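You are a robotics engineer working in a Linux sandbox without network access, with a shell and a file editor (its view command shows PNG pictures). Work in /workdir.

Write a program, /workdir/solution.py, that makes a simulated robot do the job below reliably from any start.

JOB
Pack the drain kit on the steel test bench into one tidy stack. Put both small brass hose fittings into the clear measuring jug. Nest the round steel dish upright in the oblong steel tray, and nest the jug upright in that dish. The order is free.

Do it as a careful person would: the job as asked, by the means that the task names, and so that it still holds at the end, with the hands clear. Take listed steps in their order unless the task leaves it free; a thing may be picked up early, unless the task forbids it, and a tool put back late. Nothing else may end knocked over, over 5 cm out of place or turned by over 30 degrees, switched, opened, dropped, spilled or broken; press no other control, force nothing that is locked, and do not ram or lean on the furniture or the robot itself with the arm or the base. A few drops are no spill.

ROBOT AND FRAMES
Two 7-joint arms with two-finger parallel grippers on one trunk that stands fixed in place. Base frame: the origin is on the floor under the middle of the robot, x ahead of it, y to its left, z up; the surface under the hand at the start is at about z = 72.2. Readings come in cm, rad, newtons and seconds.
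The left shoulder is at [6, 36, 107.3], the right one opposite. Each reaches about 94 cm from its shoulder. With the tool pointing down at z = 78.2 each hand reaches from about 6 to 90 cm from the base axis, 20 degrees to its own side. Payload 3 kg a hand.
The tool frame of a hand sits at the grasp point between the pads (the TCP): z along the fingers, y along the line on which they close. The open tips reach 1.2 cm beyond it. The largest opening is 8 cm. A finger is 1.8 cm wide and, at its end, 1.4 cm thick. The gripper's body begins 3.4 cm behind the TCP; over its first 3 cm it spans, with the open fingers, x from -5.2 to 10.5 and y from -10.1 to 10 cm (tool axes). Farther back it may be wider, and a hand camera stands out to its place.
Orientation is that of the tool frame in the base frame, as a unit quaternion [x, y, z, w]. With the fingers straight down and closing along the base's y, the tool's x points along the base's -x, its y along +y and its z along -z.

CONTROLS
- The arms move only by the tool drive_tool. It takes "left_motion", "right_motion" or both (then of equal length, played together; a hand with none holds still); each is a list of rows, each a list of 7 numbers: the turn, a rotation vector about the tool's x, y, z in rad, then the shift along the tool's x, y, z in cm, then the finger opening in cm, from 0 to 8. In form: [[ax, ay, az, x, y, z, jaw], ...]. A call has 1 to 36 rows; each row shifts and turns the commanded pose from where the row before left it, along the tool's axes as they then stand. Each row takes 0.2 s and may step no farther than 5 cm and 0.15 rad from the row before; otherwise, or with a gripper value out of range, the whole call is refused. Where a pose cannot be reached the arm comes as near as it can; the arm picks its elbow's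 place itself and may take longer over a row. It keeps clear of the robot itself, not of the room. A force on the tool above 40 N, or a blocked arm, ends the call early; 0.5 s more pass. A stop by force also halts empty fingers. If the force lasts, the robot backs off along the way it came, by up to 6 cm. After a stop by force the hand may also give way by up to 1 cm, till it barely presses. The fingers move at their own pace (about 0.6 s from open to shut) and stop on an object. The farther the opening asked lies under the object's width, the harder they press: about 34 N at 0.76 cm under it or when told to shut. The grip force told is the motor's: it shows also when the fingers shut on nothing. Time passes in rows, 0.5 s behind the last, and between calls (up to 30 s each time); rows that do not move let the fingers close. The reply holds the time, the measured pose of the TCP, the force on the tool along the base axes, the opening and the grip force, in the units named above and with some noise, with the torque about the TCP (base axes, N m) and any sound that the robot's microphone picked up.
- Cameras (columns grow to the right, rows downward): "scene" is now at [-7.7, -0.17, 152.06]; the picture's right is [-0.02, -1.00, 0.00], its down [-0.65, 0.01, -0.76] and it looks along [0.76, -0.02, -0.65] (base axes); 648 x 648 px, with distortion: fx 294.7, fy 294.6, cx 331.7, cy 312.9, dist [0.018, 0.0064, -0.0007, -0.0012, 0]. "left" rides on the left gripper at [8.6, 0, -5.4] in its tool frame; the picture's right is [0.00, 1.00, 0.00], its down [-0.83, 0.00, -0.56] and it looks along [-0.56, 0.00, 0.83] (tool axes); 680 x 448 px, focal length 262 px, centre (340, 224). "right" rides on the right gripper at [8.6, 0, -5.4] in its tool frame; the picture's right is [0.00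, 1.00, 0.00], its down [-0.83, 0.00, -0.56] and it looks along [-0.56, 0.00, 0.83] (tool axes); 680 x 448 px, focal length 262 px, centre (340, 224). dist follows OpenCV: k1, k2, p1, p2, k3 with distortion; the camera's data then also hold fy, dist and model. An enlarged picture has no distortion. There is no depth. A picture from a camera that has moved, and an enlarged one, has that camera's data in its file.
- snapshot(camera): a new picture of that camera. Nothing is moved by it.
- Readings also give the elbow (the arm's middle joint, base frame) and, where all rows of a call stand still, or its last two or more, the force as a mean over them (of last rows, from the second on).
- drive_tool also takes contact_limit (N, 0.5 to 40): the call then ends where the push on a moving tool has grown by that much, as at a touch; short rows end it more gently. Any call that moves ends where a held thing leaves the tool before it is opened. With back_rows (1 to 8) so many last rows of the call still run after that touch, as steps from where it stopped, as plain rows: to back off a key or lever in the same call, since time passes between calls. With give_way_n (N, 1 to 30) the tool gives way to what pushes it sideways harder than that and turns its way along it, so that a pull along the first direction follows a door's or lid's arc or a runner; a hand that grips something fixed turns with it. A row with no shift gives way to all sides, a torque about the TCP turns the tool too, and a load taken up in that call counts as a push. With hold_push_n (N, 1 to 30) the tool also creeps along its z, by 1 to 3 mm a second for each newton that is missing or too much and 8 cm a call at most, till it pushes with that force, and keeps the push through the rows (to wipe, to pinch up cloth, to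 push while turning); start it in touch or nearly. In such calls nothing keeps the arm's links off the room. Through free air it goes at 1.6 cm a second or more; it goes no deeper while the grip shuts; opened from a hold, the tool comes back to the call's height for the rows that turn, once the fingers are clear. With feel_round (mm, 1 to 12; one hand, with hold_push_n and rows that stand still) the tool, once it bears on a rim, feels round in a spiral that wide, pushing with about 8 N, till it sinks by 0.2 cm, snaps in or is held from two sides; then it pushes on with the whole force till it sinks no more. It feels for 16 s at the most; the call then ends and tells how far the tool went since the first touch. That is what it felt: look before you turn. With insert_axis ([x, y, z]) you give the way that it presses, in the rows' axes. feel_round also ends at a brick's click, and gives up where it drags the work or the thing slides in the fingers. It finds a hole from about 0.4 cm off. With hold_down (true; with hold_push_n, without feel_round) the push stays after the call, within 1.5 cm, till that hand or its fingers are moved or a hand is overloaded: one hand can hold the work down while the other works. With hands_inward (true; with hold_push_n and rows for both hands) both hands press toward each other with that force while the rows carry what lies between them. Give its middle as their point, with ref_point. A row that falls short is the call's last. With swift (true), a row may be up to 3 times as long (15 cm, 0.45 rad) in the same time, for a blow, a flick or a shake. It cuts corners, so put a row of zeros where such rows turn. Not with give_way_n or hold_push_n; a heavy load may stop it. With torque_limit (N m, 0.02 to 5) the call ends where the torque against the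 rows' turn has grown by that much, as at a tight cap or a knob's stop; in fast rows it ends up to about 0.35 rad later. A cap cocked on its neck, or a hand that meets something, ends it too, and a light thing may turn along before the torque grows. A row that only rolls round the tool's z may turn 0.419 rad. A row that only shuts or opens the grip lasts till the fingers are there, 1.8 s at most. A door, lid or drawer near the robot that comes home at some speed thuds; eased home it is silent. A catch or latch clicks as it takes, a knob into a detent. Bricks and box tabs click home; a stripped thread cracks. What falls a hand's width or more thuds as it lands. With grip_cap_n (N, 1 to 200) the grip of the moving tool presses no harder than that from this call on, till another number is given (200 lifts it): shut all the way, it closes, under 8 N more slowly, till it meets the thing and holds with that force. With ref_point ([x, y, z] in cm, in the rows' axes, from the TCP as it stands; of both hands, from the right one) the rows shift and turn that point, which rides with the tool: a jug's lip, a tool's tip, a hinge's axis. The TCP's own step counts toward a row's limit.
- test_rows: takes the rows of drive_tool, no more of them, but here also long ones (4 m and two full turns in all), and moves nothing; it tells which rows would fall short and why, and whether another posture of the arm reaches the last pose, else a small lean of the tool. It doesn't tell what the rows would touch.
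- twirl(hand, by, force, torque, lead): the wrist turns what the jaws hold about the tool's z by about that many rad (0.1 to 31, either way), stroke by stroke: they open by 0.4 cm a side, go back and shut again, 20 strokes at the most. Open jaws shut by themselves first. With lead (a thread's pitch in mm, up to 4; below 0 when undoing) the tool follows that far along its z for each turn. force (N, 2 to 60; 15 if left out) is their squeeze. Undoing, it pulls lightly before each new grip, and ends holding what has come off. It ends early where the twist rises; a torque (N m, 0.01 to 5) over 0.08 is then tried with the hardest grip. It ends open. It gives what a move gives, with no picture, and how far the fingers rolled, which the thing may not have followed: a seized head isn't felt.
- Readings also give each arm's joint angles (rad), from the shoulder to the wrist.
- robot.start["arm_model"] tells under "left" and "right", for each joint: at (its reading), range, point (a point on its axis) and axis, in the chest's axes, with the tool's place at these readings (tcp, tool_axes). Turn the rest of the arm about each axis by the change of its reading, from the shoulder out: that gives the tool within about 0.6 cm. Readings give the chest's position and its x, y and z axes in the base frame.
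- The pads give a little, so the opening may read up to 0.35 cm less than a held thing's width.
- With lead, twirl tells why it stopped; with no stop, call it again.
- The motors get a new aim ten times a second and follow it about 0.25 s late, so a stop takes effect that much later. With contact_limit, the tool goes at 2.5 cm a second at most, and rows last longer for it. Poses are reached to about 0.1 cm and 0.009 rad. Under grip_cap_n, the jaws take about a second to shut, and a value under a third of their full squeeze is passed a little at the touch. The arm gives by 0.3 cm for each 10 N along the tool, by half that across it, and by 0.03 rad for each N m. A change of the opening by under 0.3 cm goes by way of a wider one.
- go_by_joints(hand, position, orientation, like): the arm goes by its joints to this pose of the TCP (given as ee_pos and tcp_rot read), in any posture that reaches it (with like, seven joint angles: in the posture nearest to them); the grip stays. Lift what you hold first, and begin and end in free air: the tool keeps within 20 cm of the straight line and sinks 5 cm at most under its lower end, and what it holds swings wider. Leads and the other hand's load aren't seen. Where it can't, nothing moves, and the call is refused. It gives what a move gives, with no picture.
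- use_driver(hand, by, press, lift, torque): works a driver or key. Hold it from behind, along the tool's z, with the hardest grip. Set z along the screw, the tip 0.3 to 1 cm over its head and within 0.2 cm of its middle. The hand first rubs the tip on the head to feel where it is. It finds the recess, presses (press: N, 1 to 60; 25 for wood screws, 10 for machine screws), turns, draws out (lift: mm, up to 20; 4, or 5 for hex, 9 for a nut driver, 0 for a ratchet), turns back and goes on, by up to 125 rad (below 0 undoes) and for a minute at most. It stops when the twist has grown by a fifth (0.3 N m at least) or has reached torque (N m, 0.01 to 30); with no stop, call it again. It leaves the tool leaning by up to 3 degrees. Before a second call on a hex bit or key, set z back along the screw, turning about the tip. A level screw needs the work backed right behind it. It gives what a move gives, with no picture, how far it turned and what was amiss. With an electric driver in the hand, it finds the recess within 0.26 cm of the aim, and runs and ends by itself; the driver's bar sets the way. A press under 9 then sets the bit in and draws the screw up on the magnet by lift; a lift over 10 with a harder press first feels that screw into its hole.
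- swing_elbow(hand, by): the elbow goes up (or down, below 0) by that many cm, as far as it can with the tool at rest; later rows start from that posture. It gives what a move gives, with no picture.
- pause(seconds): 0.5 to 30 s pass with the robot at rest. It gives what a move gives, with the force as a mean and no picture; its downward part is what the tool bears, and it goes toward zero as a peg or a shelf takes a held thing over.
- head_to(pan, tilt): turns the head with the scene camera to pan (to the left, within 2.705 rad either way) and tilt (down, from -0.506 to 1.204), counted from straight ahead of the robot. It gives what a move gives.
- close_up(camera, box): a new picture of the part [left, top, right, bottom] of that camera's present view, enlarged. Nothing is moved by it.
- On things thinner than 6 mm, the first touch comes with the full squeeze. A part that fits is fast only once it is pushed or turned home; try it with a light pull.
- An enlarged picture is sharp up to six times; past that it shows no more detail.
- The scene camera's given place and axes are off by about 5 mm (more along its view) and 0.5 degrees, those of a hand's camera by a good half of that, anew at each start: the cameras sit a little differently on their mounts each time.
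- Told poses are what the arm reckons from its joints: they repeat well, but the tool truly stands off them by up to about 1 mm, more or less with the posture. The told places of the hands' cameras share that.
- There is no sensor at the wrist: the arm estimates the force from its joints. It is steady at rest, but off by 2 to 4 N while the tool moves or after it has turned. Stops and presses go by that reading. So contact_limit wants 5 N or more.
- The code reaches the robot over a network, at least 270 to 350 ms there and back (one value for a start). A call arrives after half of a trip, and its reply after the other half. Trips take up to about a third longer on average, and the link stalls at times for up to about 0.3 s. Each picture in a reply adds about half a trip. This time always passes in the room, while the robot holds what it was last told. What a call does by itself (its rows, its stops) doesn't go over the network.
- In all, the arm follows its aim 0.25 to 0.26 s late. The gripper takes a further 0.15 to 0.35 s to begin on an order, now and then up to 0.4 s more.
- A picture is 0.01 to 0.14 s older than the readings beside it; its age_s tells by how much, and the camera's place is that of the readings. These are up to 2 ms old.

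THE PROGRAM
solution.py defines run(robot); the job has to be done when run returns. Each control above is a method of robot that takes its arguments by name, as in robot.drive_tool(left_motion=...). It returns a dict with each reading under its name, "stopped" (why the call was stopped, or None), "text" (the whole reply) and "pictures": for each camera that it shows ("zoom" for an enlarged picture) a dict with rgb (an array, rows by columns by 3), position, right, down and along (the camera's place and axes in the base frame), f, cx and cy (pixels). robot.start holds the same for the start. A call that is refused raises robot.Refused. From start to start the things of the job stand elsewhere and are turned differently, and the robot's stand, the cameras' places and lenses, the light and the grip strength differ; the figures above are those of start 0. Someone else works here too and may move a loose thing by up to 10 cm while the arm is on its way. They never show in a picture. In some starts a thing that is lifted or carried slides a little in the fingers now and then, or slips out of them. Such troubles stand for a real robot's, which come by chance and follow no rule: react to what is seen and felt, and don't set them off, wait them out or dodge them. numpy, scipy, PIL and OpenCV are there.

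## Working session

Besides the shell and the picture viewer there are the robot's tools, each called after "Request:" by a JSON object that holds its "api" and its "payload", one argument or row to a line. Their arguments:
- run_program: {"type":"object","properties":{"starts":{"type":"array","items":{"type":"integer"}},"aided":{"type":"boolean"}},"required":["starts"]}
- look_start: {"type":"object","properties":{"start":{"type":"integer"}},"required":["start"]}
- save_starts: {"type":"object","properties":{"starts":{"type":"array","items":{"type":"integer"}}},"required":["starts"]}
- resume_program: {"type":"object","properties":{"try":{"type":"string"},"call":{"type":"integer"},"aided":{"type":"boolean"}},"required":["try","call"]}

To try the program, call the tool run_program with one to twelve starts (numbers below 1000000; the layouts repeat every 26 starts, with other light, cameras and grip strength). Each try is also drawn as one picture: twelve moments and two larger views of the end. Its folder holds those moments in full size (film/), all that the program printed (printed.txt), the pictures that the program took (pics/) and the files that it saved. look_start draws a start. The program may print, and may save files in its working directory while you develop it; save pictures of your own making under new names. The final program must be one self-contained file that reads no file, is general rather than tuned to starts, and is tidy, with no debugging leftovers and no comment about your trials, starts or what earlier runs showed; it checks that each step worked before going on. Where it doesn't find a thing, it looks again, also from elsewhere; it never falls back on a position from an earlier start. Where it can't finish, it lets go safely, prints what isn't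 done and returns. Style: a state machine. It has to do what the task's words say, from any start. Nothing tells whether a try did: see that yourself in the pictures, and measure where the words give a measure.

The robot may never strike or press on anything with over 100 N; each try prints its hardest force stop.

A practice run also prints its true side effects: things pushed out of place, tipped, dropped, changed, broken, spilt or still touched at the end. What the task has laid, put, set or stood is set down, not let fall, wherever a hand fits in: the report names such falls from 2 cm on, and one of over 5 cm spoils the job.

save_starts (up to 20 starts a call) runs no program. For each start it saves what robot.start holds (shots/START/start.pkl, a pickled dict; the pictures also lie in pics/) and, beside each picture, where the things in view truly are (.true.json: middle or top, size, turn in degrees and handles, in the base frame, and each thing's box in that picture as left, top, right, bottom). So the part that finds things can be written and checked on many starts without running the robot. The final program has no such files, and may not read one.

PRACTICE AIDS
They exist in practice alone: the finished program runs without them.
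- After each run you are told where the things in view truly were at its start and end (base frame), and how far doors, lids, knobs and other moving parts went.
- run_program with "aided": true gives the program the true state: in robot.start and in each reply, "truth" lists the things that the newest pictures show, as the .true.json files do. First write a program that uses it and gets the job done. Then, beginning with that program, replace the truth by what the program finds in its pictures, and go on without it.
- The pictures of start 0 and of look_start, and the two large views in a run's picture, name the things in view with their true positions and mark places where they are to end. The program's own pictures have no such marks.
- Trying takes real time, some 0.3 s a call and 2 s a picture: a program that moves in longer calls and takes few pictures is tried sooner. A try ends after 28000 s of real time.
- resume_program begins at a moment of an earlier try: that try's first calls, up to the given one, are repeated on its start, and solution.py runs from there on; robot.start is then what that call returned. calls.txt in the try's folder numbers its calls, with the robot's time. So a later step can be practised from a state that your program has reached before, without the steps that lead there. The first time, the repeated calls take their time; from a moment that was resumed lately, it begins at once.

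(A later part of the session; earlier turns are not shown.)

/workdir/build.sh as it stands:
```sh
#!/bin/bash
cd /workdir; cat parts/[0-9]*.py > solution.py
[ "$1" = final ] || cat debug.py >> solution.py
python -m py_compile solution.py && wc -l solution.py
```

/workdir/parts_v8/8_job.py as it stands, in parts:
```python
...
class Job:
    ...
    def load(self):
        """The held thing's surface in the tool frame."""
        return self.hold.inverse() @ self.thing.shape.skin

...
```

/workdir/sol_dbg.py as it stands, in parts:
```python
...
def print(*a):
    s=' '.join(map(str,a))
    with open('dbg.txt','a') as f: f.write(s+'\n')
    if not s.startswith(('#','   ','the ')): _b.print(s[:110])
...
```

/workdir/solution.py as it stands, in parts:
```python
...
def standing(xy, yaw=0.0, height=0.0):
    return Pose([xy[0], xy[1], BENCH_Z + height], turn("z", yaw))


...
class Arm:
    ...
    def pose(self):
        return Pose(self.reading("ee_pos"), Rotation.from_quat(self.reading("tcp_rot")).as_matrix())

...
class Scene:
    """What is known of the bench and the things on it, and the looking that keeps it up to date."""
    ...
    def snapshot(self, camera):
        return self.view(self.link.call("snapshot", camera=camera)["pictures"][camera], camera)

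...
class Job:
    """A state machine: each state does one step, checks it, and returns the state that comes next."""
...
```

```bash
cd /workdir && cat debug.py; cat probe.py; ls runs/052_start121; cat runs/052_start121/printed.txt | head -30
```

```text
# ======== debug only
import time as _time, pickle as _pickle
import builtins as _b
def print(*a):
    s=' '.join(map(str,a))
    with open('dbg.txt','a') as f: f.write(s+'\n')
    if not s.startswith(('#','   ','the ')): _b.print(s[:110])
np.set_printoptions(precision=2,suppress=True,linewidth=200)
_T={}; _H=set(); _F=[]; _N=[0]; _LOG=[]
def _fmt(p): return f"{p.p} y{p.yaw:.0f} t{p.tilt:.1f}"
def _true(name):
    t=_T.get({'tray':'drip tray','dish':'steel parts dish','jug':'jug'}.get(name,name))
    if not t: return None
    if name=='tray': return np.array(t['top'])-[0,0,0.4],t['yaw'],0
    if name=='dish': return np.array(t['centre'])-[0,0,2.1],t['yaw'],t['tilt']
    return np.array(t['top'])-[0,0,0.4],t['yaw'],_T.get('measuring jug',{}).get('tilt')
def _err(thing,pose=None):
    pose=pose or thing.pose
    if thing.name=='fitting':
        c=[_T[k] for k in _T if k.startswith('brass')]
        if not c: return ''
        t=min(c,key=lambda t:length(np.array(t['centre'])[:2]-pose.p[:2]))
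        return f"{t['name'][11:]} err {pose.p[:2]-t['centre'][:2]} dyaw {(pose.yaw-t['yaw'])%60-30:.0f} tilt {t['tilt']}"
    t=_true(thing.name)
    if t is None: return ''
    p=pose@[0,0,2.1]-[0,0,2.1] if thing.name=='dish' else pose.p
    return f"err {p-t[0]} truetilt {t[2]}"+(f" dyaw {wrap(pose.yaw-t[1]):.1f}" if thing.name!='dish' else '')
_call=Link.call
def _c(self,control,**a):
    _N[0]+=1
    r=_call(self,control,**a)
    for t in r.get('truth') or []:
        o=_T.get(t['name'])
        if o and 'centre' in t and length(np.subtract(o['centre'],t['centre']))>1.0 and t['name'] not in _H: print(f"   #{_N[0]} MOVED {t['name']} {o['centre']} -> {t['centre']} tilt {t.get('tilt')}")
        _T[t['name']]=t
    if control=='swing_elbow': print(f"   #{_N[0]} elbow {a['hand']} {r[a['hand']+'_joint angles']}")
    for l in r.get('text','').split('\n'):
        if 'leant' in l: print(f"#{_N[0]} TEXT {l[:200]}"); _b.print('TEXT',_N[0],l[:100])
    if 'left_elbow' in r and (r['left_elbow'][1]>52 or abs(r['left_joint angles'][2])>1.2 or abs(r['right_joint angles'][2])>1.2): print(f"   #{_N[0]} TWIST {r['left_elbow']} {r['left_joint angles'][2]} {r['right_joint angles'][2]}")
    for k,v in r.items():
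        if ('short' in k or 'out of reach' in k) and control!='swing_elbow': print(f"   #{_N[0]} {control}: {k} {str(v)[:130]}")
    if r.get('pictures'):
        _LOG.append((_N[0],control,a,{k:v for k,v in self.readings.items() if k not in('pictures','text','arm_model')},{k:{kk:vv for kk,vv in p.items() if kk!='rgb'} for k,p in r['pictures'].items()}))
        _pickle.dump(_LOG,open('log.pkl','wb')); _pickle.dump(_F,open('fits.pkl','wb'))
    return r
Link.call=_c
def _wrap(cls,name,after):
    f=getattr(cls,name)
    def g(self,*a,**k):
        r=f(self,*a,**k); after(self,r,*a,**k); return r
    g.__name__=name; setattr(cls,name,g)
_fit=fit; _last=[]
def fit(*a,**k):
    m=_fit(*a,**k); _F.append((_N[0],type(a[0]).__name__,a[1].p,a[1].R,a[3:],k,m.pose.p,m.pose.R,m.share,m.seen)); _last.append((a[0],m)); del _last[:-40]; return m
def _best(shape,n): 
    m=max([m for s,m in _last[-n:] if s is shape or (isinstance(s,Fitting) and isinstance(shape,Fitting))],key=lambda m:m.score,default=Match(None,0,0)); return f"sh {m.share:.2f} seen {m.seen:.2f}"
_wrap(Scene,'confirm',lambda s,r,arm,th,afresh=False: print(f"   #{_N[0]} confirm {th.name} {r} {_best(th.shape,1 if on_bench(th.pose) else 2 if th.shape is JUG else 16)} {_fmt(th.pose)} {_err(th)}"))
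_wrap(Scene,'look_in_hand',lambda s,r,arm,th,hold: print(f"   #{_N[0]} in hand {th.name} {_best(th.shape,25)} {_fmt(th.pose)} {_err(th)} gap {arm.gap}"))
_wrap(Scene,'confirm_fitting',lambda s,r,arm,th: print(f"   #{_N[0]} fitting{'' if r else ' NOT'} {'U' if th.shape is UNION else 'N'} {_best(th.shape,4)} {th.pose.p[:2]} {_err(th)}"))
_wrap(Scene,'settle_bench',lambda s,r,g,v: print(f"   #{_N[0]} bench {_best(BENCH,5)} {_fmt(s.bench)}"))
def _into(s,r,arm):
    o=''
    if _true('jug') and 'brass hose union' in _T and 'brass hose nipple' in _T: o='true '+str([((np.array(_T['brass hose '+k]['centre'])-_true('jug')[0])@turn('z',s.jug.pose.yaw))[:2] for k in('union','nipple')])
    print(f"   #{_N[0]} in jug {r} area {_A[0]:.1f} mid {s.brass_middle[:2]} {o}")
_wrap(Scene,'look_into_jug',_into)
_A=[0]; _dg=np.digitize
def _d(x,b,*a,**k): _A[0]=x; return _dg(x,b,*a,**k)
np.digitize=_d
_wrap(Scene,'survey',lambda s,r: print(f"   fittings {[(f.pose.p[:2],_err(f)) for f in s.loose_fittings]} doubtful {len(s.doubtful)} clutter {len(s.clutter)}"))
def _perch(s,r,arm,hold):
    d,t=Match(s.dish.pose,max(m.share for _,m in _last[-26:-1]),1),_last[-1][1]; rel=t.pose.inverse()@(d.pose@[0,0,2.1]); o=''
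    if _true('tray') and _true('dish'):
        tt,dd=_true('tray'),_true('dish'); o=f"true {(dd[0]+[0,0,2.1]-tt[0])@turn('z',t.pose.yaw)} tilt {dd[2]}"
    print(f"   #{_N[0]} perch sh {d.share:.2f}/{t.share:.2f} seen {t.seen:.2f} rel {rel} tilt {d.pose.tilt:.1f} {o} cam {(t.pose.inverse()@(arm.pose@[8.6,0,-5.4]))} trayh {t.pose.height:.2f}")
_wrap(Scene,'perch_for',_perch)
_td=Arm.touch_down
def _t(self,*a):
    F=[]; d=self.drive
    def dd(rows,**k): d(rows,**k); F.append(round(float(self.reading('mean force')[2]),1))
    self.drive=dd
    try: r=_td(self,*a)
    finally: del self.drive
    print(f"   touch {r} {F}"); return r
Arm.touch_down=_t
def _state(name):
    f=getattr(Job,name)
    def g(self):
        t=_time.process_time(); p=self.plan; o=''
        if p and name in('approach','grasp','carry','drop_in','perch','set_down'):
            o=f"{p.arm.side} cost {p.cost:.1f} {p.tool.p} lean {180-p.tool.tilt:.0f} yaw {heading(-p.tool.R[:,0]):.0f} jaw {p.jaw:.1f} j5 {p.angles[4]:.1f}"
        elif p: o=f"gap {p.arm.gap} F {p.arm.reading('contact_force')} at {p.arm.pose.p}"
        if name in('lift','slide_out'): _H.clear(); _H.update({'fitting':['brass hose union','brass hose nipple'],'jug':['brass hose union','brass hose nipple','measuring jug'],'dish':['steel parts dish'],'tray':['steel drip tray']}[self.thing.name])
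        if name in('choose','recover'): _H.clear()
        if name=='wind_up': _pickle.dump(_F,open('fits.pkl','wb'))
        if name=='first_look':
            _pickle.dump({k:v for k,v in self.link.readings.items() if k!='pictures'},open('start.pkl','wb')); o=str([a.mount_error.p for a in self.arms])
        print(f"#{_N[0]} t{self.link.readings['t']:.0f} {name} {o}")
        return f(self)
    g.__name__=name; setattr(Job,name,g)
for _n in 'first_look seek_bench survey choose count approach close_in grasp slide_out lift carry drop_in perch set_down release recover wind_up'.split():
    if hasattr(Job,_n): _state(_n)
def run(robot):
    for c in('left','right'):
        r=robot.snapshot(camera=c)
        for t in r['truth']:
            if 'dish' in t['name'] or 'tray' in t['name']: print({k:v for k,v in t.items() if k in('name','centre','top','yaw','tilt')})
calls.txt
film
film.png
pics
printed.txt
solution.py
{'name': 'steel parts dish', 'centre': [81.5, 26.4, 76.6], 'yaw': -71.0, 'tilt': 0}
{'name': 'drip tray', 'top': [81.4, 26.3, 72.6], 'yaw': 112.0}
{'name': 'parts dish', 'top': [81.5, 26.4, 75.9], 'yaw': -71.0}
{'name': 'steel drip tray', 'centre': [81.4, 26.3, 73.9], 'yaw': 112.0, 'tilt': 0}
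{'name': 'steel parts dish', 'centre': [81.5, 26.4, 76.6], 'yaw': -71.0, 'tilt': 0}
{'name': 'drip tray', 'top': [81.4, 26.3, 72.6], 'yaw': 112.0}
{'name': 'parts dish', 'top': [81.5, 26.4, 75.9], 'yaw': -71.0}
{'name': 'steel drip tray', 'centre': [81.4, 26.3, 73.9], 'yaw': 112.0, 'tilt': 0}
```

```bash
cd /workdir && ./build.sh final && awk 'length>120' solution.py | wc -l && python -m pyflakes solution.py 2>/dev/null; diff solution.py final_051.py
```

```text
1841 solution.py
0
556,558c556,557
<     share: float         # how well the edges that were in view were found
<     seen: float          # the part of the outline that was in view
<     hidden: float = 0.0  # the part of it that could not be
---
>     share: float
>     seen: float
562c561
<         return self.share * min(1.0, (self.seen + self.hidden) / 0.7)
---
>         return self.share * min(1.0, self.seen / 0.7)
1149,1155d1147
<     def fit_vessel(self, thing, guess, view, spread, reaches):
<         """It does not speak against the tray that the dish on it hides much of its rim."""
<         match, dish = fit(thing.shape, guess, [view], spread, reaches), self.dish.pose
<         if thing is self.tray and dish and not on_bench(dish) and apart(match.pose, dish) < 5:
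<             match.hidden = 0.35
<         return match
< 
1163c1155
<         best = max(((self.fit_vessel(thing, guess, view, spread, reaches), handicap)
---
>         best = max(((fit(thing.shape, guess, [view], spread, reaches), handicap)
1167c1159
<             best = self.fit_vessel(thing, standing(best.pose.p, best.pose.yaw), view, ON_BENCH, NARROW)
---
>             best = fit(thing.shape, standing(best.pose.p, best.pose.yaw), [view], ON_BENCH, NARROW)
```

Request:
{"api": "run_program", "payload": {
  "starts": [121]
}}

```text
start 121: the program ran to its end; ended at 304 s after 136 calls; force stops 0; side effects: none; picture: runs/053_start121/film.png
truly, at the start (base frame, cm): brass hose nipple middle [49.8, -38.2, 73.9], turned 106.0 degrees; jug top [53.0, -3.7, 72.6], turned -50.0 degrees; brass hose union middle [53.3, 20.8, 73.7], turned 85.0 degrees; steel parts dish middle [54.5, 39.2, 74.3], turned 15.0 degrees; drip tray top [81.4, 26.3, 72.6], turned 112.0 degrees; measuring jug middle [53.9, -4.8, 79.4], turned -50.0 degrees; parts dish top [54.5, 39.2, 73.6], turned 15.0 degrees; black spray gun middle [75.3, -1.8, 73.8], turned -80.0 degrees
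truly, at the end (base frame, cm): brass hose nipple middle [82.9, 24.6, 77.8], turned 155.0 degrees; jug top [81.3, 26.5, 76.3], turned 172.0 degrees; brass hose union middle [80.7, 28.1, 77.8], turned -65.0 degrees; steel parts dish middle [81.4, 26.3, 76.6], turned -104.0 degrees; drip tray top [81.4, 26.3, 72.6], turned 112.0 degrees; measuring jug middle [79.9, 26.6, 83.1], turned 172.0 degrees; parts dish top [81.4, 26.3, 75.9], turned -104.0 degrees
truly, parts that move: motor shaft turns from 0 (shut) to 360 (open) degrees: 0 at the start, 0 to 0 on the way, 0 at the end; drive isolator turns from 0 (shut) to 90 (open) degrees: 0 at the start, 0 to 0 on the way, 0 at the end
the right hand takes the fitting to the jug
the right hand takes the fitting to the jug
carry: the right arm stopped: stopped in row 7 (right hand): the held thing left the tool; the commanded pose is now the measured one
the right hand takes the fitting to the jug
the left hand takes the dish to the tray
the left hand takes the jug to the dish
The drain kit is packed.
```

```bash
cd /workdir && cat runs/052_start121/calls.txt | tail -5; sed -n 135,200p runs/051_start121/calls.txt | tr '\n' ';' | cut -c1-2500; ls runs/051_start121/pics | grep png | tail -45 | tr '\n' ' '
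```

```text
96 204.8 s close_up
97 208.3 s close_up
98 210.8 s close_up
99 211.3 s snapshot
100 211.8 s snapshot
135 285.6 s drive_tool;136 287.0 s drive_tool;137 288.8 s drive_tool;138 289.1 s close_up;139 290.4 s test_rows;140 296.6 s drive_tool;141 296.9 s close_up;142 298.1 s close_up;143 301.7 s drive_tool;144 303.3 s drive_tool;145 304.9 s drive_tool;146 306.5 s drive_tool;147 308.1 s drive_tool;148 309.7 s drive_tool;149 311.3 s drive_tool;150 312.9 s drive_tool;151 314.5 s drive_tool;152 316.1 s drive_tool;153 317.7 s drive_tool;154 319.3 s drive_tool;155 321.1 s drive_tool;156 324.0 s drive_tool;157 324.3 s close_up;158 325.5 s close_up;159 326.1 s test_rows;160 330.5 s drive_tool;161 331.7 s swing_elbow;162 333.1 s drive_tool;163 334.3 s swing_elbow;
023_right.png 024_zoom.png 032_zoom.png 037_right.png 043_right.png 044_zoom.png 047_right.png 048_zoom.png 057_zoom.png 062_right.png 073_zoom.png 076_zoom.png 081_zoom.png 086_zoom.png 087_zoom.png 089_left.png 095_zoom.png 099_zoom.png 100_left.png 103_zoom.png 107_zoom.png 120_left.png 121_right.png 122_zoom.png 124_zoom.png 125_zoom.png 131_zoom.png 134_zoom.png 138_zoom.png 142_zoom.png 143_zoom.png 144_left.png 145_zoom.png 148_zoom.png 149_zoom.png 151_left.png 157_zoom.png 160_zoom.png 161_left.png 166_zoom.png 170_zoom.png 174_zoom.png 175_zoom.png 191_zoom.png 192_zoom.png 
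```

```bash
cd /workdir && sed -n 80,100p runs/051_start121/calls.txt
```

```text
80 175.9 s drive_tool
81 177.5 s drive_tool
82 179.4 s drive_tool
83 179.7 s close_up
84 181.2 s test_rows
85 183.4 s drive_tool
86 184.4 s drive_tool
87 185.8 s drive_tool
88 187.2 s drive_tool
89 187.7 s test_rows
90 192.7 s drive_tool
91 193.8 s swing_elbow
92 196.4 s go_by_joints
93 199.9 s go_by_joints
94 200.2 s snapshot
95 200.7 s snapshot
96 204.8 s close_up
97 208.3 s close_up
98 210.8 s close_up
99 218.9 s go_by_joints
100 219.2 s test_rows
```

```bash
cd /workdir && sed -n 1,140p parts/5_arm.py; cat runs/051_start121/printed.txt >/dev/null; python - <<'EOF'
import pickle
s=pickle.load(open('/workdir/shots/17/start.pkl','rb')); print(s.keys())
EOF
```

```text
# ---------------------------------------------------------------- the robot

class Chain:
    """The joints of one arm."""

    def __init__(self, start, side):
        model = start["arm_model"][side]
        chest = Pose(start["chest position"], np.transpose(start["chest axes"]))
        self.rest, self.limits = np.array(model["at"]), np.array(model["range"])
        self.points, self.axes = chest @ model["point"], model["axis"] @ chest.R.T
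        self.tool = chest @ Pose(model["tcp"], np.transpose(model["tool_axes"]))
        self.shoulder, self.mirror = self.points[0], np.sign(self.axes[0, 2])

    def forward(self, angles):
        """For rows of joint angles: the joints' places and axes, and the tool's place and orientation."""
        p, R = np.zeros((len(angles), 3)), np.tile(np.eye(3), (len(angles), 1, 1))
        places, axes = [], []
        for point, axis, change in zip(self.points, self.axes, (angles - self.rest).T):
            places.append(p + R @ point)
            axes.append(R @ axis)
            R = Rotation.from_rotvec(axes[-1] * change[:, None]).as_matrix() @ R
            p = places[-1] - R @ point
        return np.stack(places, axis=1), np.stack(axes, axis=1), p + R @ self.tool.p, R @ self.tool.R

    def forearm(self, angles):
        """For rows of joint angles: points along the core of the forearm, which bends out to the side at the wrist."""
        joints, axes, _, _ = self.forward(angles)
        elbow, wrist, housing = joints[:, 3], joints[:, 5], joints[:, 5] + 8 * self.mirror * axes[:, 5]
        return np.stack([*np.linspace(elbow, wrist, 6), (3 * housing + elbow) / 4, housing], axis=1)

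    def nearer(self, poses, angles, wish=np.zeros(7)):
        """Rows of joint angles, each a step nearer to its pose by about the change wished for; and their misses."""
        places, frames = np.array([pose.p for pose in poses]), np.array([pose.R for pose in poses])
        joints, axes, p, R = self.forward(angles)
        miss = np.hstack([places - p, 30 * Rotation.from_matrix(frames @ R.transpose(0, 2, 1)).as_rotvec()])
        effect = np.concatenate([np.cross(axes, p[:, None] - joints), 30 * axes], axis=2).transpose(0, 2, 1)
        pull = np.linalg.solve(effect @ effect.transpose(0, 2, 1) + 10 * np.eye(6),
                               miss[..., None] - effect @ wish[..., None])
        step = wish + (effect.transpose(0, 2, 1) @ pull)[..., 0]
        return angles + step / np.maximum(1, length(step)[:, None] / 0.5), miss

    def sways(self, angles, way):
        """How far the elbow strays to the side at each pose of a way, when the joints follow it by the least change."""
        rows = [angles[None]]
        for pose in way:
            rows.append(self.nearer([pose], self.nearer([pose], rows[-1])[0])[0])
        joints = self.forward(np.vstack(rows[1:]))[0] - self.shoulder
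        aside = np.cross(joints[:, 5], UP)
        return np.abs((joints[:, 3] * aside).sum(axis=1)) / length(aside)

    def solve(self, poses, angles):
        """Joint angles near the given ones for each pose, and each posture's strain (infinite where out of reach)."""
        low, high = self.limits.T
        middle = (low + high) / 2
        for rounds_left in range(40, 0, -1):
            angles, miss = self.nearer(poses, angles, -angles * [0, 0, 0.5, 0, 0.15, 0, 0] * (rounds_left > 6))
            angles[:, 6] = middle[6] + np.radians(wrap(np.degrees(angles[:, 6] - middle[6])))
            angles[:, :6] = np.clip(angles[:, :6], low[:6], high[:6])
        spare = np.minimum(np.minimum(angles - low, high - angles).min(axis=1), angles[:, 3] - 0.5)
        strain = (np.maximum(0, 0.6 - spare) / 0.3) ** 2 + angles[:, 2] ** 2 + 0.3 * angles[:, 4] ** 2
        return angles, np.where((length(miss) < 0.1) & (spare > 0.1), strain, np.inf)

    def postures(self, poses):
        """The easiest elbow-up posture for each pose; for a tool that lies low the forearm may roll either way."""
        rolls = (0, -2, 2) if min(pose.tilt for pose in poses) < 138 else (0,)
        seeds = np.array([[np.radians(heading(pose.p - self.shoulder)) * self.mirror, 0.3, 0, 1.7,
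                           roll * (pose.tilt < 138), 1.0, -0.8] for roll in rolls for pose in poses])
        angles, strain = self.solve(list(poses) * len(rolls), seeds)
        best = strain.reshape(len(rolls), -1).argmin(axis=0) * len(poses) + np.arange(len(poses))
        return angles[best], strain[best]


class Link:
    """Passes calls on to the robot and keeps the latest readings."""

    def __init__(self, robot):
        self.robot, self.readings = robot, dict(robot.start)

    def call(self, control, **arguments):
        try:
            reply = getattr(self.robot, control)(**arguments)
        except self.robot.Refused as refusal:
            raise Mishap(f"{control} was refused: {refusal}") from refusal
        self.readings.update(reply)
        return reply


class Arm:
    STEP, TURN, ROWS, SWAY = 4.5, 0.13, 36, 12.0
    CAMERA = (8.6, 0, -5.4)
    GENTLY = {"step": 1.0, "contact_limit": 15}
    HOMES = {"left": (30, 47, 112), "right": (20, -62, 112)}

    def __init__(self, link, side):
        self.link, self.side = link, side
        self.chain = Chain(link.readings, side)
        self.first_view, self.first_pose = View(link.readings["pictures"][side]), self.pose
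        self.mount_error = self.find_mount_error()
        self.jaw = 8.0
        self.home = Pose(self.HOMES[side], pointing(0))
        self.home_angles = self.chain.postures([self.home])[0][0]
        self.base = Pose(self.chain.shoulder)
        self.column = polyline([self.chain.shoulder - 33 * UP, self.chain.shoulder], 2)
        self.parked = polyline([*self.chain.forward(self.home_angles[None])[0][0], self.home.p], 2)

    def reading(self, name):
        return np.array(self.link.readings[f"{self.side}_{name}"], float)

    @property
    def pose(self):
        return Pose(self.reading("ee_pos"), Rotation.from_quat(self.reading("tcp_rot")).as_matrix())

    @property
    def angles(self):
        return self.reading("joint angles")

    @property
    def gap(self):
        return float(self.reading("finger_gap"))

    def find_mount_error(self):
        """The camera sits a little off its told place: by as much as it sees the hand's own pads off theirs."""
        best = max((fit(Pads(self.gap), self.pose @ Pose(guess), [self.first_view], AS_TOLD, (0.4, 0.25, 0.15, 0.1))
                    for guess in lattice(*3 * [(-0.3, 0.3)])), key=lambda match: match.share)
        return self.pose.inverse() @ best.pose if best.share > 0.6 else Pose()

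    def own_view(self, picture):
        return View(picture).moved(self.pose @ self.mount_error.inverse() @ self.pose.inverse())

    def box_around(self, points):
        """The part of the hand camera's present picture that holds these points, or None if they hardly show."""
        points = self.first_pose @ self.pose.inverse() @ points
        pixels = np.clip(self.first_view.project(points), 0, self.first_view.grey.shape[::-1])
        low, high = pixels.min(axis=0), pixels.max(axis=0)
        return None if (high - low).min() < 20 else [int(edge) for edge in (*low, *high)]

    def solids(self):
        """The arm as it stands, as convex solids."""
dict_keys(['stopped', 'text', 't', 'left_ee_pos', 'left_tcp_rot', 'left_contact_force', 'left_torque', 'left_finger_gap', 'left_grip_force', 'left_joint angles', 'left_elbow', 'right_ee_pos', 'right_tcp_rot', 'right_contact_force', 'right_torque', 'right_finger_gap', 'right_grip_force', 'right_joint angles', 'right_elbow', 'chest position', 'chest axes', 'head pan, tilt', 'pictures', 'arm_model'])
```

```bash
cd /workdir && cp solution.py final_053.py && python - <<'EOF'
import pickle, numpy as np, json
s=pickle.load(open('/workdir/shots/17/start.pkl','rb'))
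am=json.loads(json.dumps(s['arm_model'],default=lambda o:np.asarray(o).tolist()))
src=open('final_053.py').read()+f'''

def run(robot):
    robot.drive_tool(left_motion=[[0]*6+[8]]*5, right_motion=[[0]*6+[8]]*5)
    pics={{c: robot.snapshot(camera=c)["pictures"][c] for c in ("scene","left","right")}}
    r=robot.pause(seconds=0.5)
    robot.start={{"arm_model": {am!r}, **robot.start, **r, "pictures": pics}}
    job=Job(robot); sc=job.scene
    sc.tray.pose=standing((81.4,26.3),112); sc.dish.pose=standing((81.4,26.4),0,2.2); sc.jug.pose=standing((53,-3.7),-50)
    job.packed=2; job.stackings=1
    old=Scene.survey
    def survey(self):
        old(self); print("tray",self.tray.pose.p,self.tray.pose.yaw,"dish",self.dish.pose.p,self.dish.pose.tilt,"jug",self.jug.pose.p, job.dish_done)
    Scene.survey=survey
    job.run()
'''
open('solution.py','w').write(src)
EOF
python -m py_compile solution.py && echo ok
```

```text
ok
```

Request:
{"api": "resume_program", "payload": {
  "try": "051_start121",
  "call": 91
}}

```text
start 121: the program ran to its end; ended at 278 s after 45 calls; force stops 0; side effects: none; picture: runs/054_start121/film.png
truly, at the start (base frame, cm): brass hose nipple middle [49.8, -38.2, 73.9], turned 106.0 degrees; jug top [53.0, -3.7, 72.6], turned -50.0 degrees; brass hose union middle [53.3, 20.8, 73.7], turned 85.0 degrees; steel parts dish middle [54.5, 39.2, 74.3], turned 15.0 degrees; drip tray top [81.4, 26.3, 72.6], turned 112.0 degrees; measuring jug middle [53.9, -4.8, 79.4], turned -50.0 degrees; parts dish top [54.5, 39.2, 73.6], turned 15.0 degrees; black spray gun middle [75.3, -1.8, 73.8], turned -80.0 degrees
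truly, at the end (base frame, cm): brass hose nipple middle [82.3, 27.6, 77.8], turned -143.0 degrees; jug top [81.4, 26.1, 76.3], turned -3.0 degrees; brass hose union middle [81.8, 23.3, 77.8], turned 126.0 degrees; steel parts dish middle [81.5, 26.4, 76.6], turned -71.0 degrees; drip tray top [81.4, 26.3, 72.6], turned 112.0 degrees; measuring jug middle [82.9, 26.0, 83.2], turned -3.0 degrees; parts dish top [81.5, 26.4, 75.9], turned -71.0 degrees
truly, parts that move: motor shaft turns from 0 (shut) to 360 (open) degrees: 0 at the start, 0 to 0 on the way, 0 at the end
tray [81.29390898 27.36433385 72.2       ] 112.21798377376706 dish [81.36255082 26.23524941 74.54517076] 0.09031148673983282 jug [52.88198271 -1.88551304 72.2       ] True
the left hand takes the jug to the dish
The drain kit is packed.
```

```bash
cd /workdir && ./build.sh final && cmp solution.py final_053.py && echo clean && cp -r parts parts_v9
```

```text
1841 solution.py
clean
```

Request:
{"api": "run_program", "payload": {
  "starts": [128,129,130,131,132,133,134,135,136,137,138,139]
}}

```text
start 128: the program ran to its end; ended at 373 s after 182 calls; force stops 0; side effects: none; picture: runs/055_start128/film.png
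truly, at the start (base frame, cm): brass hose nipple middle [59.3, -50.8, 73.9], turned -23.0 degrees; jug top [61.0, -29.4, 72.6], turned 95.0 degrees; brass hose union middle [72.8, 4.3, 73.7], turned 88.0 degrees; steel parts dish middle [76.4, 37.4, 74.3], turned -79.0 degrees; drip tray top [90.4, 5.1, 72.6], turned -107.0 degrees; measuring jug middle [60.9, -27.9, 79.4], turned 95.0 degrees; parts dish top [76.4, 37.4, 73.6], turned -79.0 degrees; motor shaft middle [67.8, -54.4, 83.5], turned to 0.0 degrees (shut 0.0, open 360.0)
truly, at the end (base frame, cm): brass hose nipple middle [91.5, 6.7, 78.3], turned 19.0 degrees; jug top [91.2, 4.8, 76.3], turned 116.0 degrees; brass hose union middle [90.5, 3.3, 77.8], turned 124.0 degrees; steel parts dish middle [90.5, 5.0, 76.6], turned -109.0 degrees; drip tray top [90.4, 5.1, 72.6], turned -107.0 degrees; measuring jug middle [90.6, 6.1, 83.2], turned 116.0 degrees; parts dish top [90.5, 5.0, 75.9], turned -109.0 degrees
truly, parts that move: motor shaft turns from 0 (shut) to 360 (open) degrees: 0 at the start, 0 to 0 on the way, 0 at the end; drive isolator turns from 0 (shut) to 90 (open) degrees: 0 at the start, 0 to 0 on the way, 0 at the end
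the right hand takes the fitting to the jug
the right hand takes the fitting to the jug
the right hand takes the fitting to the jug
the left hand takes the dish to the tray
the left hand takes the jug to the dish
lift: the jug cannot be put there as it is held
recover: the jug cannot be put there as it is held
the left hand takes the jug to the dish
The drain kit is packed.

start 129: the program ran to its end; ended at 252 s after 113 calls; force stops 0; side effects: none; picture: runs/055_start129/film.png
truly, at the start (base frame, cm): brass hose nipple middle [65.1, -23.0, 73.9], turned 117.0 degrees; jug top [56.4, -2.4, 72.6], turned -100.0 degrees; brass hose union middle [56.2, 20.4, 73.7], turned -154.0 degrees; steel parts dish middle [81.3, 39.7, 74.3], turned 37.0 degrees; drip tray top [82.1, 15.5, 72.6], turned 82.0 degrees; measuring jug middle [56.2, -3.8, 79.4], turned -100.0 degrees; parts dish top [81.3, 39.7, 73.6], turned 37.0 degrees
truly, at the end (base frame, cm): brass hose nipple middle [83.2, 17.2, 78.1], turned 56.0 degrees; jug top [82.1, 15.5, 76.3], turned 59.0 degrees; brass hose union middle [81.3, 13.8, 77.8], turned 7.0 degrees; steel parts dish middle [82.1, 15.5, 76.6], turned 8.0 degrees; drip tray top [82.1, 15.5, 72.6], turned 82.0 degrees; measuring jug middle [82.8, 16.8, 83.2], turned 59.0 degrees; parts dish top [82.1, 15.5, 75.9], turned 8.0 degrees
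truly, parts that move: motor shaft turns from 0 (shut) to 360 (open) degrees: 0 at the start, 0 to 0 on the way, 0 at the end; drive isolator turns from 0 (shut) to 90 (open) degrees: 0 at the start, 0 to 0 on the way, 0 at the end
the right hand takes the fitting to the jug
the right hand takes the fitting to the jug
the left hand takes the dish to the tray
the left hand takes the jug to the dish
The drain kit is packed.

start 130: the program ran to its end; ended at 310 s after 466 calls; force stops 0; side effects: none; picture: runs/055_start130/film.png
truly, at the start (base frame, cm): brass hose nipple middle [58.5, -46.9, 73.9], turned -159.0 degrees; jug top [57.0, -8.8, 72.6], turned -86.0 degrees; brass hose union middle [60.6, 14.2, 73.7], turned 102.0 degrees; steel parts dish middle [80.8, 35.2, 74.3], turned 6.0 degrees; drip tray top [83.9, 17.3, 72.6], turned 89.0 degrees; measuring jug middle [57.1, -10.3, 79.4], turned -86.0 degrees; parts dish top [80.8, 35.2, 73.6], turned 6.0 degrees; motor shaft middle [62.8, -59.4, 83.5], turned to 0.0 degrees (shut 0.0, open 360.0)
truly, at the end (base frame, cm): brass hose nipple middle [58.3, -38.9, 73.9], turned -164.0 degrees; jug top [57.1, -8.2, 72.6], turned -82.0 degrees; brass hose union middle [56.2, -5.4, 74.5], turned -82.0 degrees; steel parts dish middle [80.8, 35.2, 74.3], turned 6.0 degrees; drip tray top [83.9, 17.3, 72.6], turned 89.0 degrees; measuring jug middle [57.3, -9.6, 79.4], turned -82.0 degrees; parts dish top [80.8, 35.2, 73.6], turned 6.0 degrees; motor shaft middle [62.8, -59.4, 83.5], turned to 0.0 degrees (shut 0.0, open 360.0); black spray gun middle [80.3, -11.5, 73.8], turned -80.0 degrees
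truly, parts that move: motor shaft turns from 0 (shut) to 360 (open) degrees: 0 at the start, 0 to 0 on the way, 0 at the end; drive isolator turns from 0 (shut) to 90 (open) degrees: 0 at the start, 0 to 0 on the way, 0 at the end
the right hand takes the fitting to the jug
carry: the right arm stopped: stopped in row 9 (right hand): the held thing left the tool; the commanded pose is now the measured one
the left hand takes the fitting to the jug
the right hand takes the fitting to the jug
the right hand takes the fitting to the jug
approach: the right arm finds no way there
survey: the right arm finds no way there
survey: the right arm finds no way there
survey: the right arm finds no way there
survey: the right arm finds no way there
survey: the right arm finds no way there
survey: the right arm finds no way there
survey: the right arm finds no way there
survey: the right arm finds no way there
survey: the right arm finds no way there
survey: the right arm finds no way there
survey: the right arm finds no way there
survey: the right arm finds no way there
survey: the right arm finds no way there
survey: the right arm finds no way there
survey: the right arm finds no way there
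survey: the right arm finds no way there
survey: the right arm finds no way there
survey: the right arm finds no way there
survey: the right arm finds no way there
wind_up: the right arm finds no way there
Not done: both fittings into the jug; the dish into the tray; the jug into the dish

start 131: the program ran to its end; ended at 413 s after 191 calls; force stops 0; side effects: none; picture: runs/055_start131/film.png
truly, at the start (base frame, cm): brass hose nipple middle [69.0, -39.7, 73.9], turned -22.0 degrees; jug top [67.0, -25.5, 72.6], turned -90.0 degrees; brass hose union middle [64.9, -5.2, 73.7], turned 141.0 degrees; steel parts dish middle [82.3, 13.0, 74.3], turned 83.0 degrees; drip tray top [80.0, -8.5, 72.6], turned -90.0 degrees; measuring jug middle [67.0, -27.0, 79.4], turned -90.0 degrees; parts dish top [82.3, 13.0, 73.6], turned 83.0 degrees; motor shaft middle [67.8, -59.4, 83.5], turned to 0.0 degrees (shut 0.0, open 360.0)
truly, at the end (base frame, cm): brass hose nipple middle [82.2, -7.3, 78.1], turned -80.0 degrees; jug top [79.7, -8.8, 76.3], turned 34.0 degrees; brass hose union middle [77.9, -8.6, 77.8], turned 171.0 degrees; steel parts dish middle [80.1, -8.5, 76.6], turned 172.0 degrees; measuring jug middle [80.9, -7.9, 83.1], turned 34.0 degrees; parts dish top [80.1, -8.5, 75.9], turned 172.0 degrees
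truly, parts that move: motor shaft turns from 0 (shut) to 360 (open) degrees: 0 at the start, 0 to 0 on the way, 0 at the end; drive isolator turns from 0 (shut) to 90 (open) degrees: 0 at the start, 0 to 0 on the way, 0 at the end
the right hand takes the fitting to the jug
the right hand takes the jug to the side
the right hand takes the fitting to the jug
the right hand takes the fitting to the jug
the left hand takes the dish to the tray
the right hand takes the jug to the dish
The drain kit is packed.

start 132: the program ran to its end; ended at 386 s after 175 calls; force stops 0; side effects: none; picture: runs/055_start132/film.png
truly, at the start (base frame, cm): brass hose nipple middle [66.0, -37.1, 73.9], turned -134.0 degrees; jug top [67.2, -7.2, 72.6], turned 177.0 degrees; brass hose union middle [62.7, 14.7, 73.7], turned 87.0 degrees; steel parts dish middle [66.9, 31.7, 74.3], turned -16.0 degrees; drip tray top [91.5, 21.9, 72.6], turned 175.0 degrees; measuring jug middle [65.7, -7.1, 79.4], turned 177.0 degrees; parts dish top [66.9, 31.7, 73.6], turned -16.0 degrees; motor shaft middle [67.8, -39.4, 83.5], turned to 0.0 degrees (shut 0.0, open 360.0)
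truly, at the end (base frame, cm): brass hose nipple middle [95.9, 19.9, 78.0], turned 12.0 degrees; jug top [92.9, 20.9, 76.3], turned -124.0 degrees; brass hose union middle [92.5, 19.2, 77.7], turned -129.0 degrees; steel parts dish middle [92.4, 20.5, 76.6], turned 157.0 degrees; drip tray top [92.4, 20.5, 72.6], turned 171.0 degrees; measuring jug middle [92.0, 19.4, 83.1], turned -124.0 degrees; parts dish top [92.4, 20.5, 75.9], turned 157.0 degrees
truly, parts that move: motor shaft turns from 0 (shut) to 360 (open) degrees: 0 at the start, 0 to 0 on the way, 0 at the end; drive isolator turns from 0 (shut) to 90 (open) degrees: 0 at the start, 0 to 0 on the way, 0 at the end
the left hand takes the fitting to the jug
the right hand takes the fitting to the jug
the right hand takes the fitting to the jug
the left hand takes the dish to the tray
carry: the left arm stopped: stopped in row 6 (left hand): the held thing left the tool; the commanded pose is now the measured one
the left hand takes the dish to the tray
carry: the left arm finds no way there
the left hand takes the jug to the dish
The drain kit is packed.

start 133: the program ran to its end; ended at 345 s after 160 calls; force stops 0; side effects: none; picture: runs/055_start133/film.png
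truly, at the start (base frame, cm): brass hose nipple middle [42.2, -37.0, 73.9], turned 112.0 degrees; jug top [33.7, -11.1, 72.6], turned -120.0 degrees; brass hose union middle [33.8, 7.3, 73.7], turned -125.0 degrees; steel parts dish middle [36.9, 34.5, 74.3], turned 110.0 degrees; drip tray top [58.7, 34.8, 72.6], turned 85.0 degrees; measuring jug middle [33.0, -12.4, 79.4], turned -120.0 degrees; parts dish top [36.9, 34.5, 73.6], turned 110.0 degrees; black filter housing middle [72.0, -1.5, 76.6], turned -90.0 degrees; black spray gun middle [55.3, -6.8, 73.8], turned -80.0 degrees; steel drip tray middle [58.7, 34.8, 73.9], turned 85.0 degrees
truly, at the end (base frame, cm): brass hose nipple middle [59.0, 31.7, 78.3], turned -76.0 degrees; jug top [59.2, 34.8, 76.3], turned 59.0 degrees; brass hose union middle [58.9, 36.3, 77.8], turned 40.0 degrees; steel parts dish middle [58.8, 34.7, 76.6], turned -69.0 degrees; drip tray top [58.7, 34.8, 72.6], turned 85.0 degrees; measuring jug middle [60.0, 36.1, 83.2], turned 59.0 degrees; parts dish top [58.8, 34.7, 75.9], turned -69.0 degrees; motor shaft middle [37.8, -59.4, 83.5], turned to 0.0 degrees (shut 0.0, open 360.0)
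truly, parts that move: motor shaft turns from 0 (shut) to 360 (open) degrees: 0 at the start, 0 to 0 on the way, 0 at the end
the left hand takes the fitting to the jug
the left hand takes the jug to the side
the left hand takes the fitting to the jug
the left hand takes the fitting to the jug
the left hand takes the dish to the tray
the left hand takes the jug to the dish
The drain kit is packed.

start 134: the program ran to its end; ended at 567 s after 254 calls; force stops 0; side effects: none; picture: runs/055_start134/film.png
truly, at the start (base frame, cm): brass hose nipple middle [71.0, -39.3, 73.9], turned -87.0 degrees; jug top [62.3, -27.2, 72.6], turned 86.0 degrees; brass hose union middle [62.0, -4.8, 73.7], turned -90.0 degrees; steel parts dish middle [86.8, 26.9, 74.3], turned -5.0 degrees; drip tray top [90.4, 3.3, 72.6], turned 51.0 degrees; measuring jug middle [62.4, -25.8, 79.4], turned 86.0 degrees; parts dish top [86.8, 26.9, 73.6], turned -5.0 degrees
truly, at the end (base frame, cm): brass hose nipple middle [92.7, 2.4, 78.2], turned 131.0 degrees; jug top [90.1, 3.7, 76.3], turned -70.0 degrees; brass hose union middle [88.8, 4.6, 77.8], turned -158.0 degrees; steel parts dish middle [90.4, 3.4, 76.6], turned -27.0 degrees; drip tray top [90.4, 3.3, 72.6], turned 51.0 degrees; measuring jug middle [90.5, 2.3, 83.1], turned -70.0 degrees; parts dish top [90.4, 3.4, 75.9], turned -27.0 degrees
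truly, parts that move: motor shaft turns from 0 (shut) to 360 (open) degrees: 0 at the start, 0 to 0 on the way, 0 at the end; drive isolator turns from 0 (shut) to 90 (open) degrees: 0 at the start, 0 to 0 on the way, 0 at the end
the right hand takes the fitting to the jug
the right hand takes the fitting to the jug
lift: the right arm stopped: stopped in row 4 (right hand): the held thing left the tool; the commanded pose is now the measured one
the right hand takes the fitting to the jug
carry: the right arm stopped: stopped in row 1 (right hand): the held thing left the tool; the commanded pose is now the measured one
the right hand takes the fitting to the jug
the right hand takes the jug to the side
the right hand takes the fitting to the jug
the right hand takes the fitting to the jug
the left hand takes the dish to the tray
the left hand takes the jug to the dish
The drain kit is packed.

start 135: the program ran to its end; ended at 445 s after 198 calls; force stops 0; side effects: none; picture: runs/055_start135/film.png
truly, at the start (base frame, cm): brass hose nipple middle [57.5, -26.4, 73.9], turned 133.0 degrees; jug top [57.0, -4.3, 72.6], turned -90.0 degrees; brass hose union middle [50.6, 14.9, 73.7], turned 129.0 degrees; steel parts dish middle [81.3, 39.2, 74.3], turned -55.0 degrees; drip tray top [65.5, 14.0, 72.6], turned 73.0 degrees; measuring jug middle [57.0, -5.8, 79.4], turned -90.0 degrees; parts dish top [81.3, 39.2, 73.6], turned -55.0 degrees; motor shaft middle [57.8, -39.4, 83.5], turned to 0.0 degrees (shut 0.0, open 360.0)
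truly, at the end (base frame, cm): brass hose nipple middle [63.9, 15.2, 77.9], turned 11.0 degrees; jug top [66.2, 13.9, 76.3], turned 137.0 degrees; brass hose union middle [67.2, 12.8, 77.8], turned 69.0 degrees; steel parts dish middle [65.6, 14.1, 76.6], turned -56.0 degrees; drip tray top [65.5, 14.1, 72.6], turned 73.0 degrees; measuring jug middle [65.2, 14.9, 83.2], turned 137.0 degrees; parts dish top [65.6, 14.1, 75.9], turned -56.0 degrees
truly, parts that move: motor shaft turns from 0 (shut) to 360 (open) degrees: 0 at the start, 0 to 0 on the way, 0 at the end; drive isolator turns from 0 (shut) to 90 (open) degrees: 0 at the start, 0 to 0 on the way, 0 at the end
the right hand takes the fitting to the jug
lift: the fitting is not in the fingers
recover: the right arm stopped: stopped in row 1 (right hand): the held thing left the tool; the commanded pose is now the measured one
the right hand takes the fitting to the jug
the right hand takes the jug to the side
the right hand takes the fitting to the jug
the right hand takes the fitting to the jug
the left hand takes the dish to the tray
the right hand takes the jug to the dish
The drain kit is packed.

start 136: the program ran to its end; ended at 330 s after 154 calls; force stops 0; side effects: none; picture: runs/055_start136/film.png
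truly, at the start (base frame, cm): brass hose nipple middle [67.3, -35.3, 73.9], turned 43.0 degrees; jug top [51.9, -10.6, 72.6], turned -90.0 degrees; brass hose union middle [52.4, 15.0, 73.7], turned 179.0 degrees; steel parts dish middle [57.7, 31.2, 74.3], turned -59.0 degrees; drip tray top [81.6, 16.3, 72.6], turned 46.0 degrees; measuring jug middle [51.9, -12.1, 79.4], turned -90.0 degrees; parts dish top [57.7, 31.2, 73.6], turned -59.0 degrees; drive isolator middle [98.6, -11.1, 120.9], turned to 0.0 degrees (shut 0.0, open 90.0)
truly, at the end (base frame, cm): brass hose nipple middle [81.0, 14.6, 78.0], turned 3.0 degrees; jug top [81.8, 16.1, 76.3], turned -104.0 degrees; brass hose union middle [82.6, 17.8, 77.8], turned -180.0 degrees; steel parts dish middle [81.7, 16.3, 76.6], turned 149.0 degrees; drip tray top [81.6, 16.3, 72.6], turned 46.0 degrees; measuring jug middle [81.3, 14.7, 83.1], turned -104.0 degrees; parts dish top [81.7, 16.4, 75.9], turned 149.0 degrees
truly, parts that move: drive isolator turns from 0 (shut) to 90 (open) degrees: 0 at the start, 0 to 0 on the way, 0 at the end; motor shaft turns from 0 (shut) to 360 (open) degrees: 0 at the start, 0 to 0 on the way, 0 at the end
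the right hand takes the fitting to the jug
the right hand takes the jug to the side
the right hand takes the fitting to the jug
the right hand takes the fitting to the jug
the left hand takes the dish to the tray
the left hand takes the jug to the dish
The drain kit is packed.

start 137: the program ran to its end; ended at 336 s after 161 calls; force stops 0; side effects: none; picture: runs/055_start137/film.png
truly, at the start (base frame, cm): brass hose nipple middle [56.3, -24.6, 73.9], turned 149.0 degrees; brass hose union middle [59.6, 5.0, 73.7], turned 29.0 degrees; steel parts dish middle [75.2, 33.2, 74.3], turned -30.0 degrees; drip tray top [78.4, 5.0, 72.6], turned 103.0 degrees; measuring jug middle [58.6, -11.3, 79.4], turned 88.0 degrees; parts dish top [75.2, 33.2, 73.6], turned -30.0 degrees; motor shaft middle [62.8, -54.4, 83.5], turned to 0.0 degrees (shut 0.0, open 360.0)
truly, at the end (base frame, cm): brass hose nipple middle [77.0, 7.3, 77.8], turned -139.0 degrees; jug top [78.5, 4.9, 76.3], turned 92.0 degrees; brass hose union middle [79.1, 3.1, 77.8], turned 45.0 degrees; steel parts dish middle [78.3, 5.0, 76.6], turned 25.0 degrees; drip tray top [78.4, 5.0, 72.6], turned 103.0 degrees; measuring jug middle [78.3, 6.3, 83.1], turned 92.0 degrees; parts dish top [78.3, 5.0, 75.9], turned 25.0 degrees
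truly, parts that move: motor shaft turns from 0 (shut) to 360 (open) degrees: 0 at the start, 0 to 0 on the way, 0 at the end; drive isolator turns from 0 (shut) to 90 (open) degrees: 0 at the start, 0 to 0 on the way, 0 at the end
the left hand takes the fitting to the jug
the right hand takes the fitting to the jug
the right hand takes the fitting to the jug
lift: the right arm stopped: stopped in row 9 (right hand): the held thing left the tool; the commanded pose is now the measured one
the right hand takes the fitting to the jug
the left hand takes the dish to the tray
the left hand takes the jug to the dish
The drain kit is packed.

start 138: the program ran to its end; ended at 318 s after 143 calls; force stops 0; side effects: none; picture: runs/055_start138/film.png
truly, at the start (base frame, cm): brass hose nipple middle [47.5, -46.1, 73.9], turned -98.0 degrees; jug top [52.3, -19.5, 72.6], turned -101.0 degrees; brass hose union middle [67.0, -5.7, 73.7], turned 65.0 degrees; steel parts dish middle [52.2, 8.4, 74.3], turned 170.0 degrees; drip tray top [83.9, 0.0, 72.6], turned 133.0 degrees; measuring jug middle [52.0, -20.9, 79.4], turned -101.0 degrees; parts dish top [52.2, 8.4, 73.6], turned 170.0 degrees
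truly, at the end (base frame, cm): brass hose nipple middle [82.1, 0.5, 78.1], turned -68.0 degrees; jug top [84.2, 0.1, 76.3], turned -117.0 degrees; brass hose union middle [86.0, -0.2, 77.8], turned 49.0 degrees; steel parts dish middle [83.9, 0.0, 76.6], turned 151.0 degrees; drip tray top [83.9, 0.0, 72.6], turned 133.0 degrees; measuring jug middle [83.6, -1.2, 83.2], turned -117.0 degrees; parts dish top [83.9, 0.0, 75.9], turned 151.0 degrees
truly, parts that move: motor shaft turns from 0 (shut) to 360 (open) degrees: 0 at the start, 0 to 0 on the way, 0 at the end; drive isolator turns from 0 (shut) to 90 (open) degrees: 0 at the start, 0 to 0 on the way, 0 at the end
the right hand takes the fitting to the jug
the right hand takes the fitting to the jug
the right hand takes the fitting to the jug
the right hand takes the fitting to the jug
the right hand takes the dish to the tray
the left hand takes the jug to the dish
The drain kit is packed.

start 139: the program ran to its end; ended at 404 s after 176 calls; force stops 0; side effects: none; picture: runs/055_start139/film.png
truly, at the start (base frame, cm): brass hose nipple middle [55.3, -36.4, 73.9], turned -104.0 degrees; jug top [57.4, -1.2, 72.6], turned -35.0 degrees; brass hose union middle [60.0, 19.9, 73.7], turned -145.0 degrees; steel parts dish middle [58.6, 42.3, 74.3], turned 34.0 degrees; drip tray top [84.1, 28.0, 72.6], turned -13.0 degrees; measuring jug middle [58.6, -2.1, 79.4], turned -35.0 degrees; parts dish top [58.6, 42.3, 73.6], turned 34.0 degrees; black spray gun middle [80.3, -5.6, 73.8], turned -80.0 degrees; drive isolator middle [103.6, -1.1, 120.9], turned to 0.0 degrees (shut 0.0, open 90.0); motor shaft middle [62.8, -49.4, 83.5], turned to 0.0 degrees (shut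 0.0, open 360.0)
truly, at the end (base frame, cm): brass hose nipple middle [81.5, 28.9, 78.2], turned -81.0 degrees; jug top [84.4, 28.2, 76.3], turned -169.0 degrees; brass hose union middle [85.7, 27.4, 77.8], turned 81.0 degrees; steel parts dish middle [84.1, 28.1, 76.6], turned -81.0 degrees; drip tray top [84.0, 28.0, 72.6], turned -13.0 degrees; measuring jug middle [82.9, 27.7, 83.2], turned -169.0 degrees; parts dish top [84.1, 28.1, 75.9], turned -81.0 degrees
truly, parts that move: drive isolator turns from 0 (shut) to 90 (open) degrees: 0 at the start, 0 to 0 on the way, 0 at the end; motor shaft turns from 0 (shut) to 360 (open) degrees: 0 at the start, 0 to 0 on the way, 0 at the end
the left hand takes the fitting to the jug
the right hand takes the fitting to the jug
the left hand takes the dish to the tray
the left hand takes the jug to the dish
the left hand takes the jug to the dish
the left hand takes the jug to the dish
The drain kit is packed.
```

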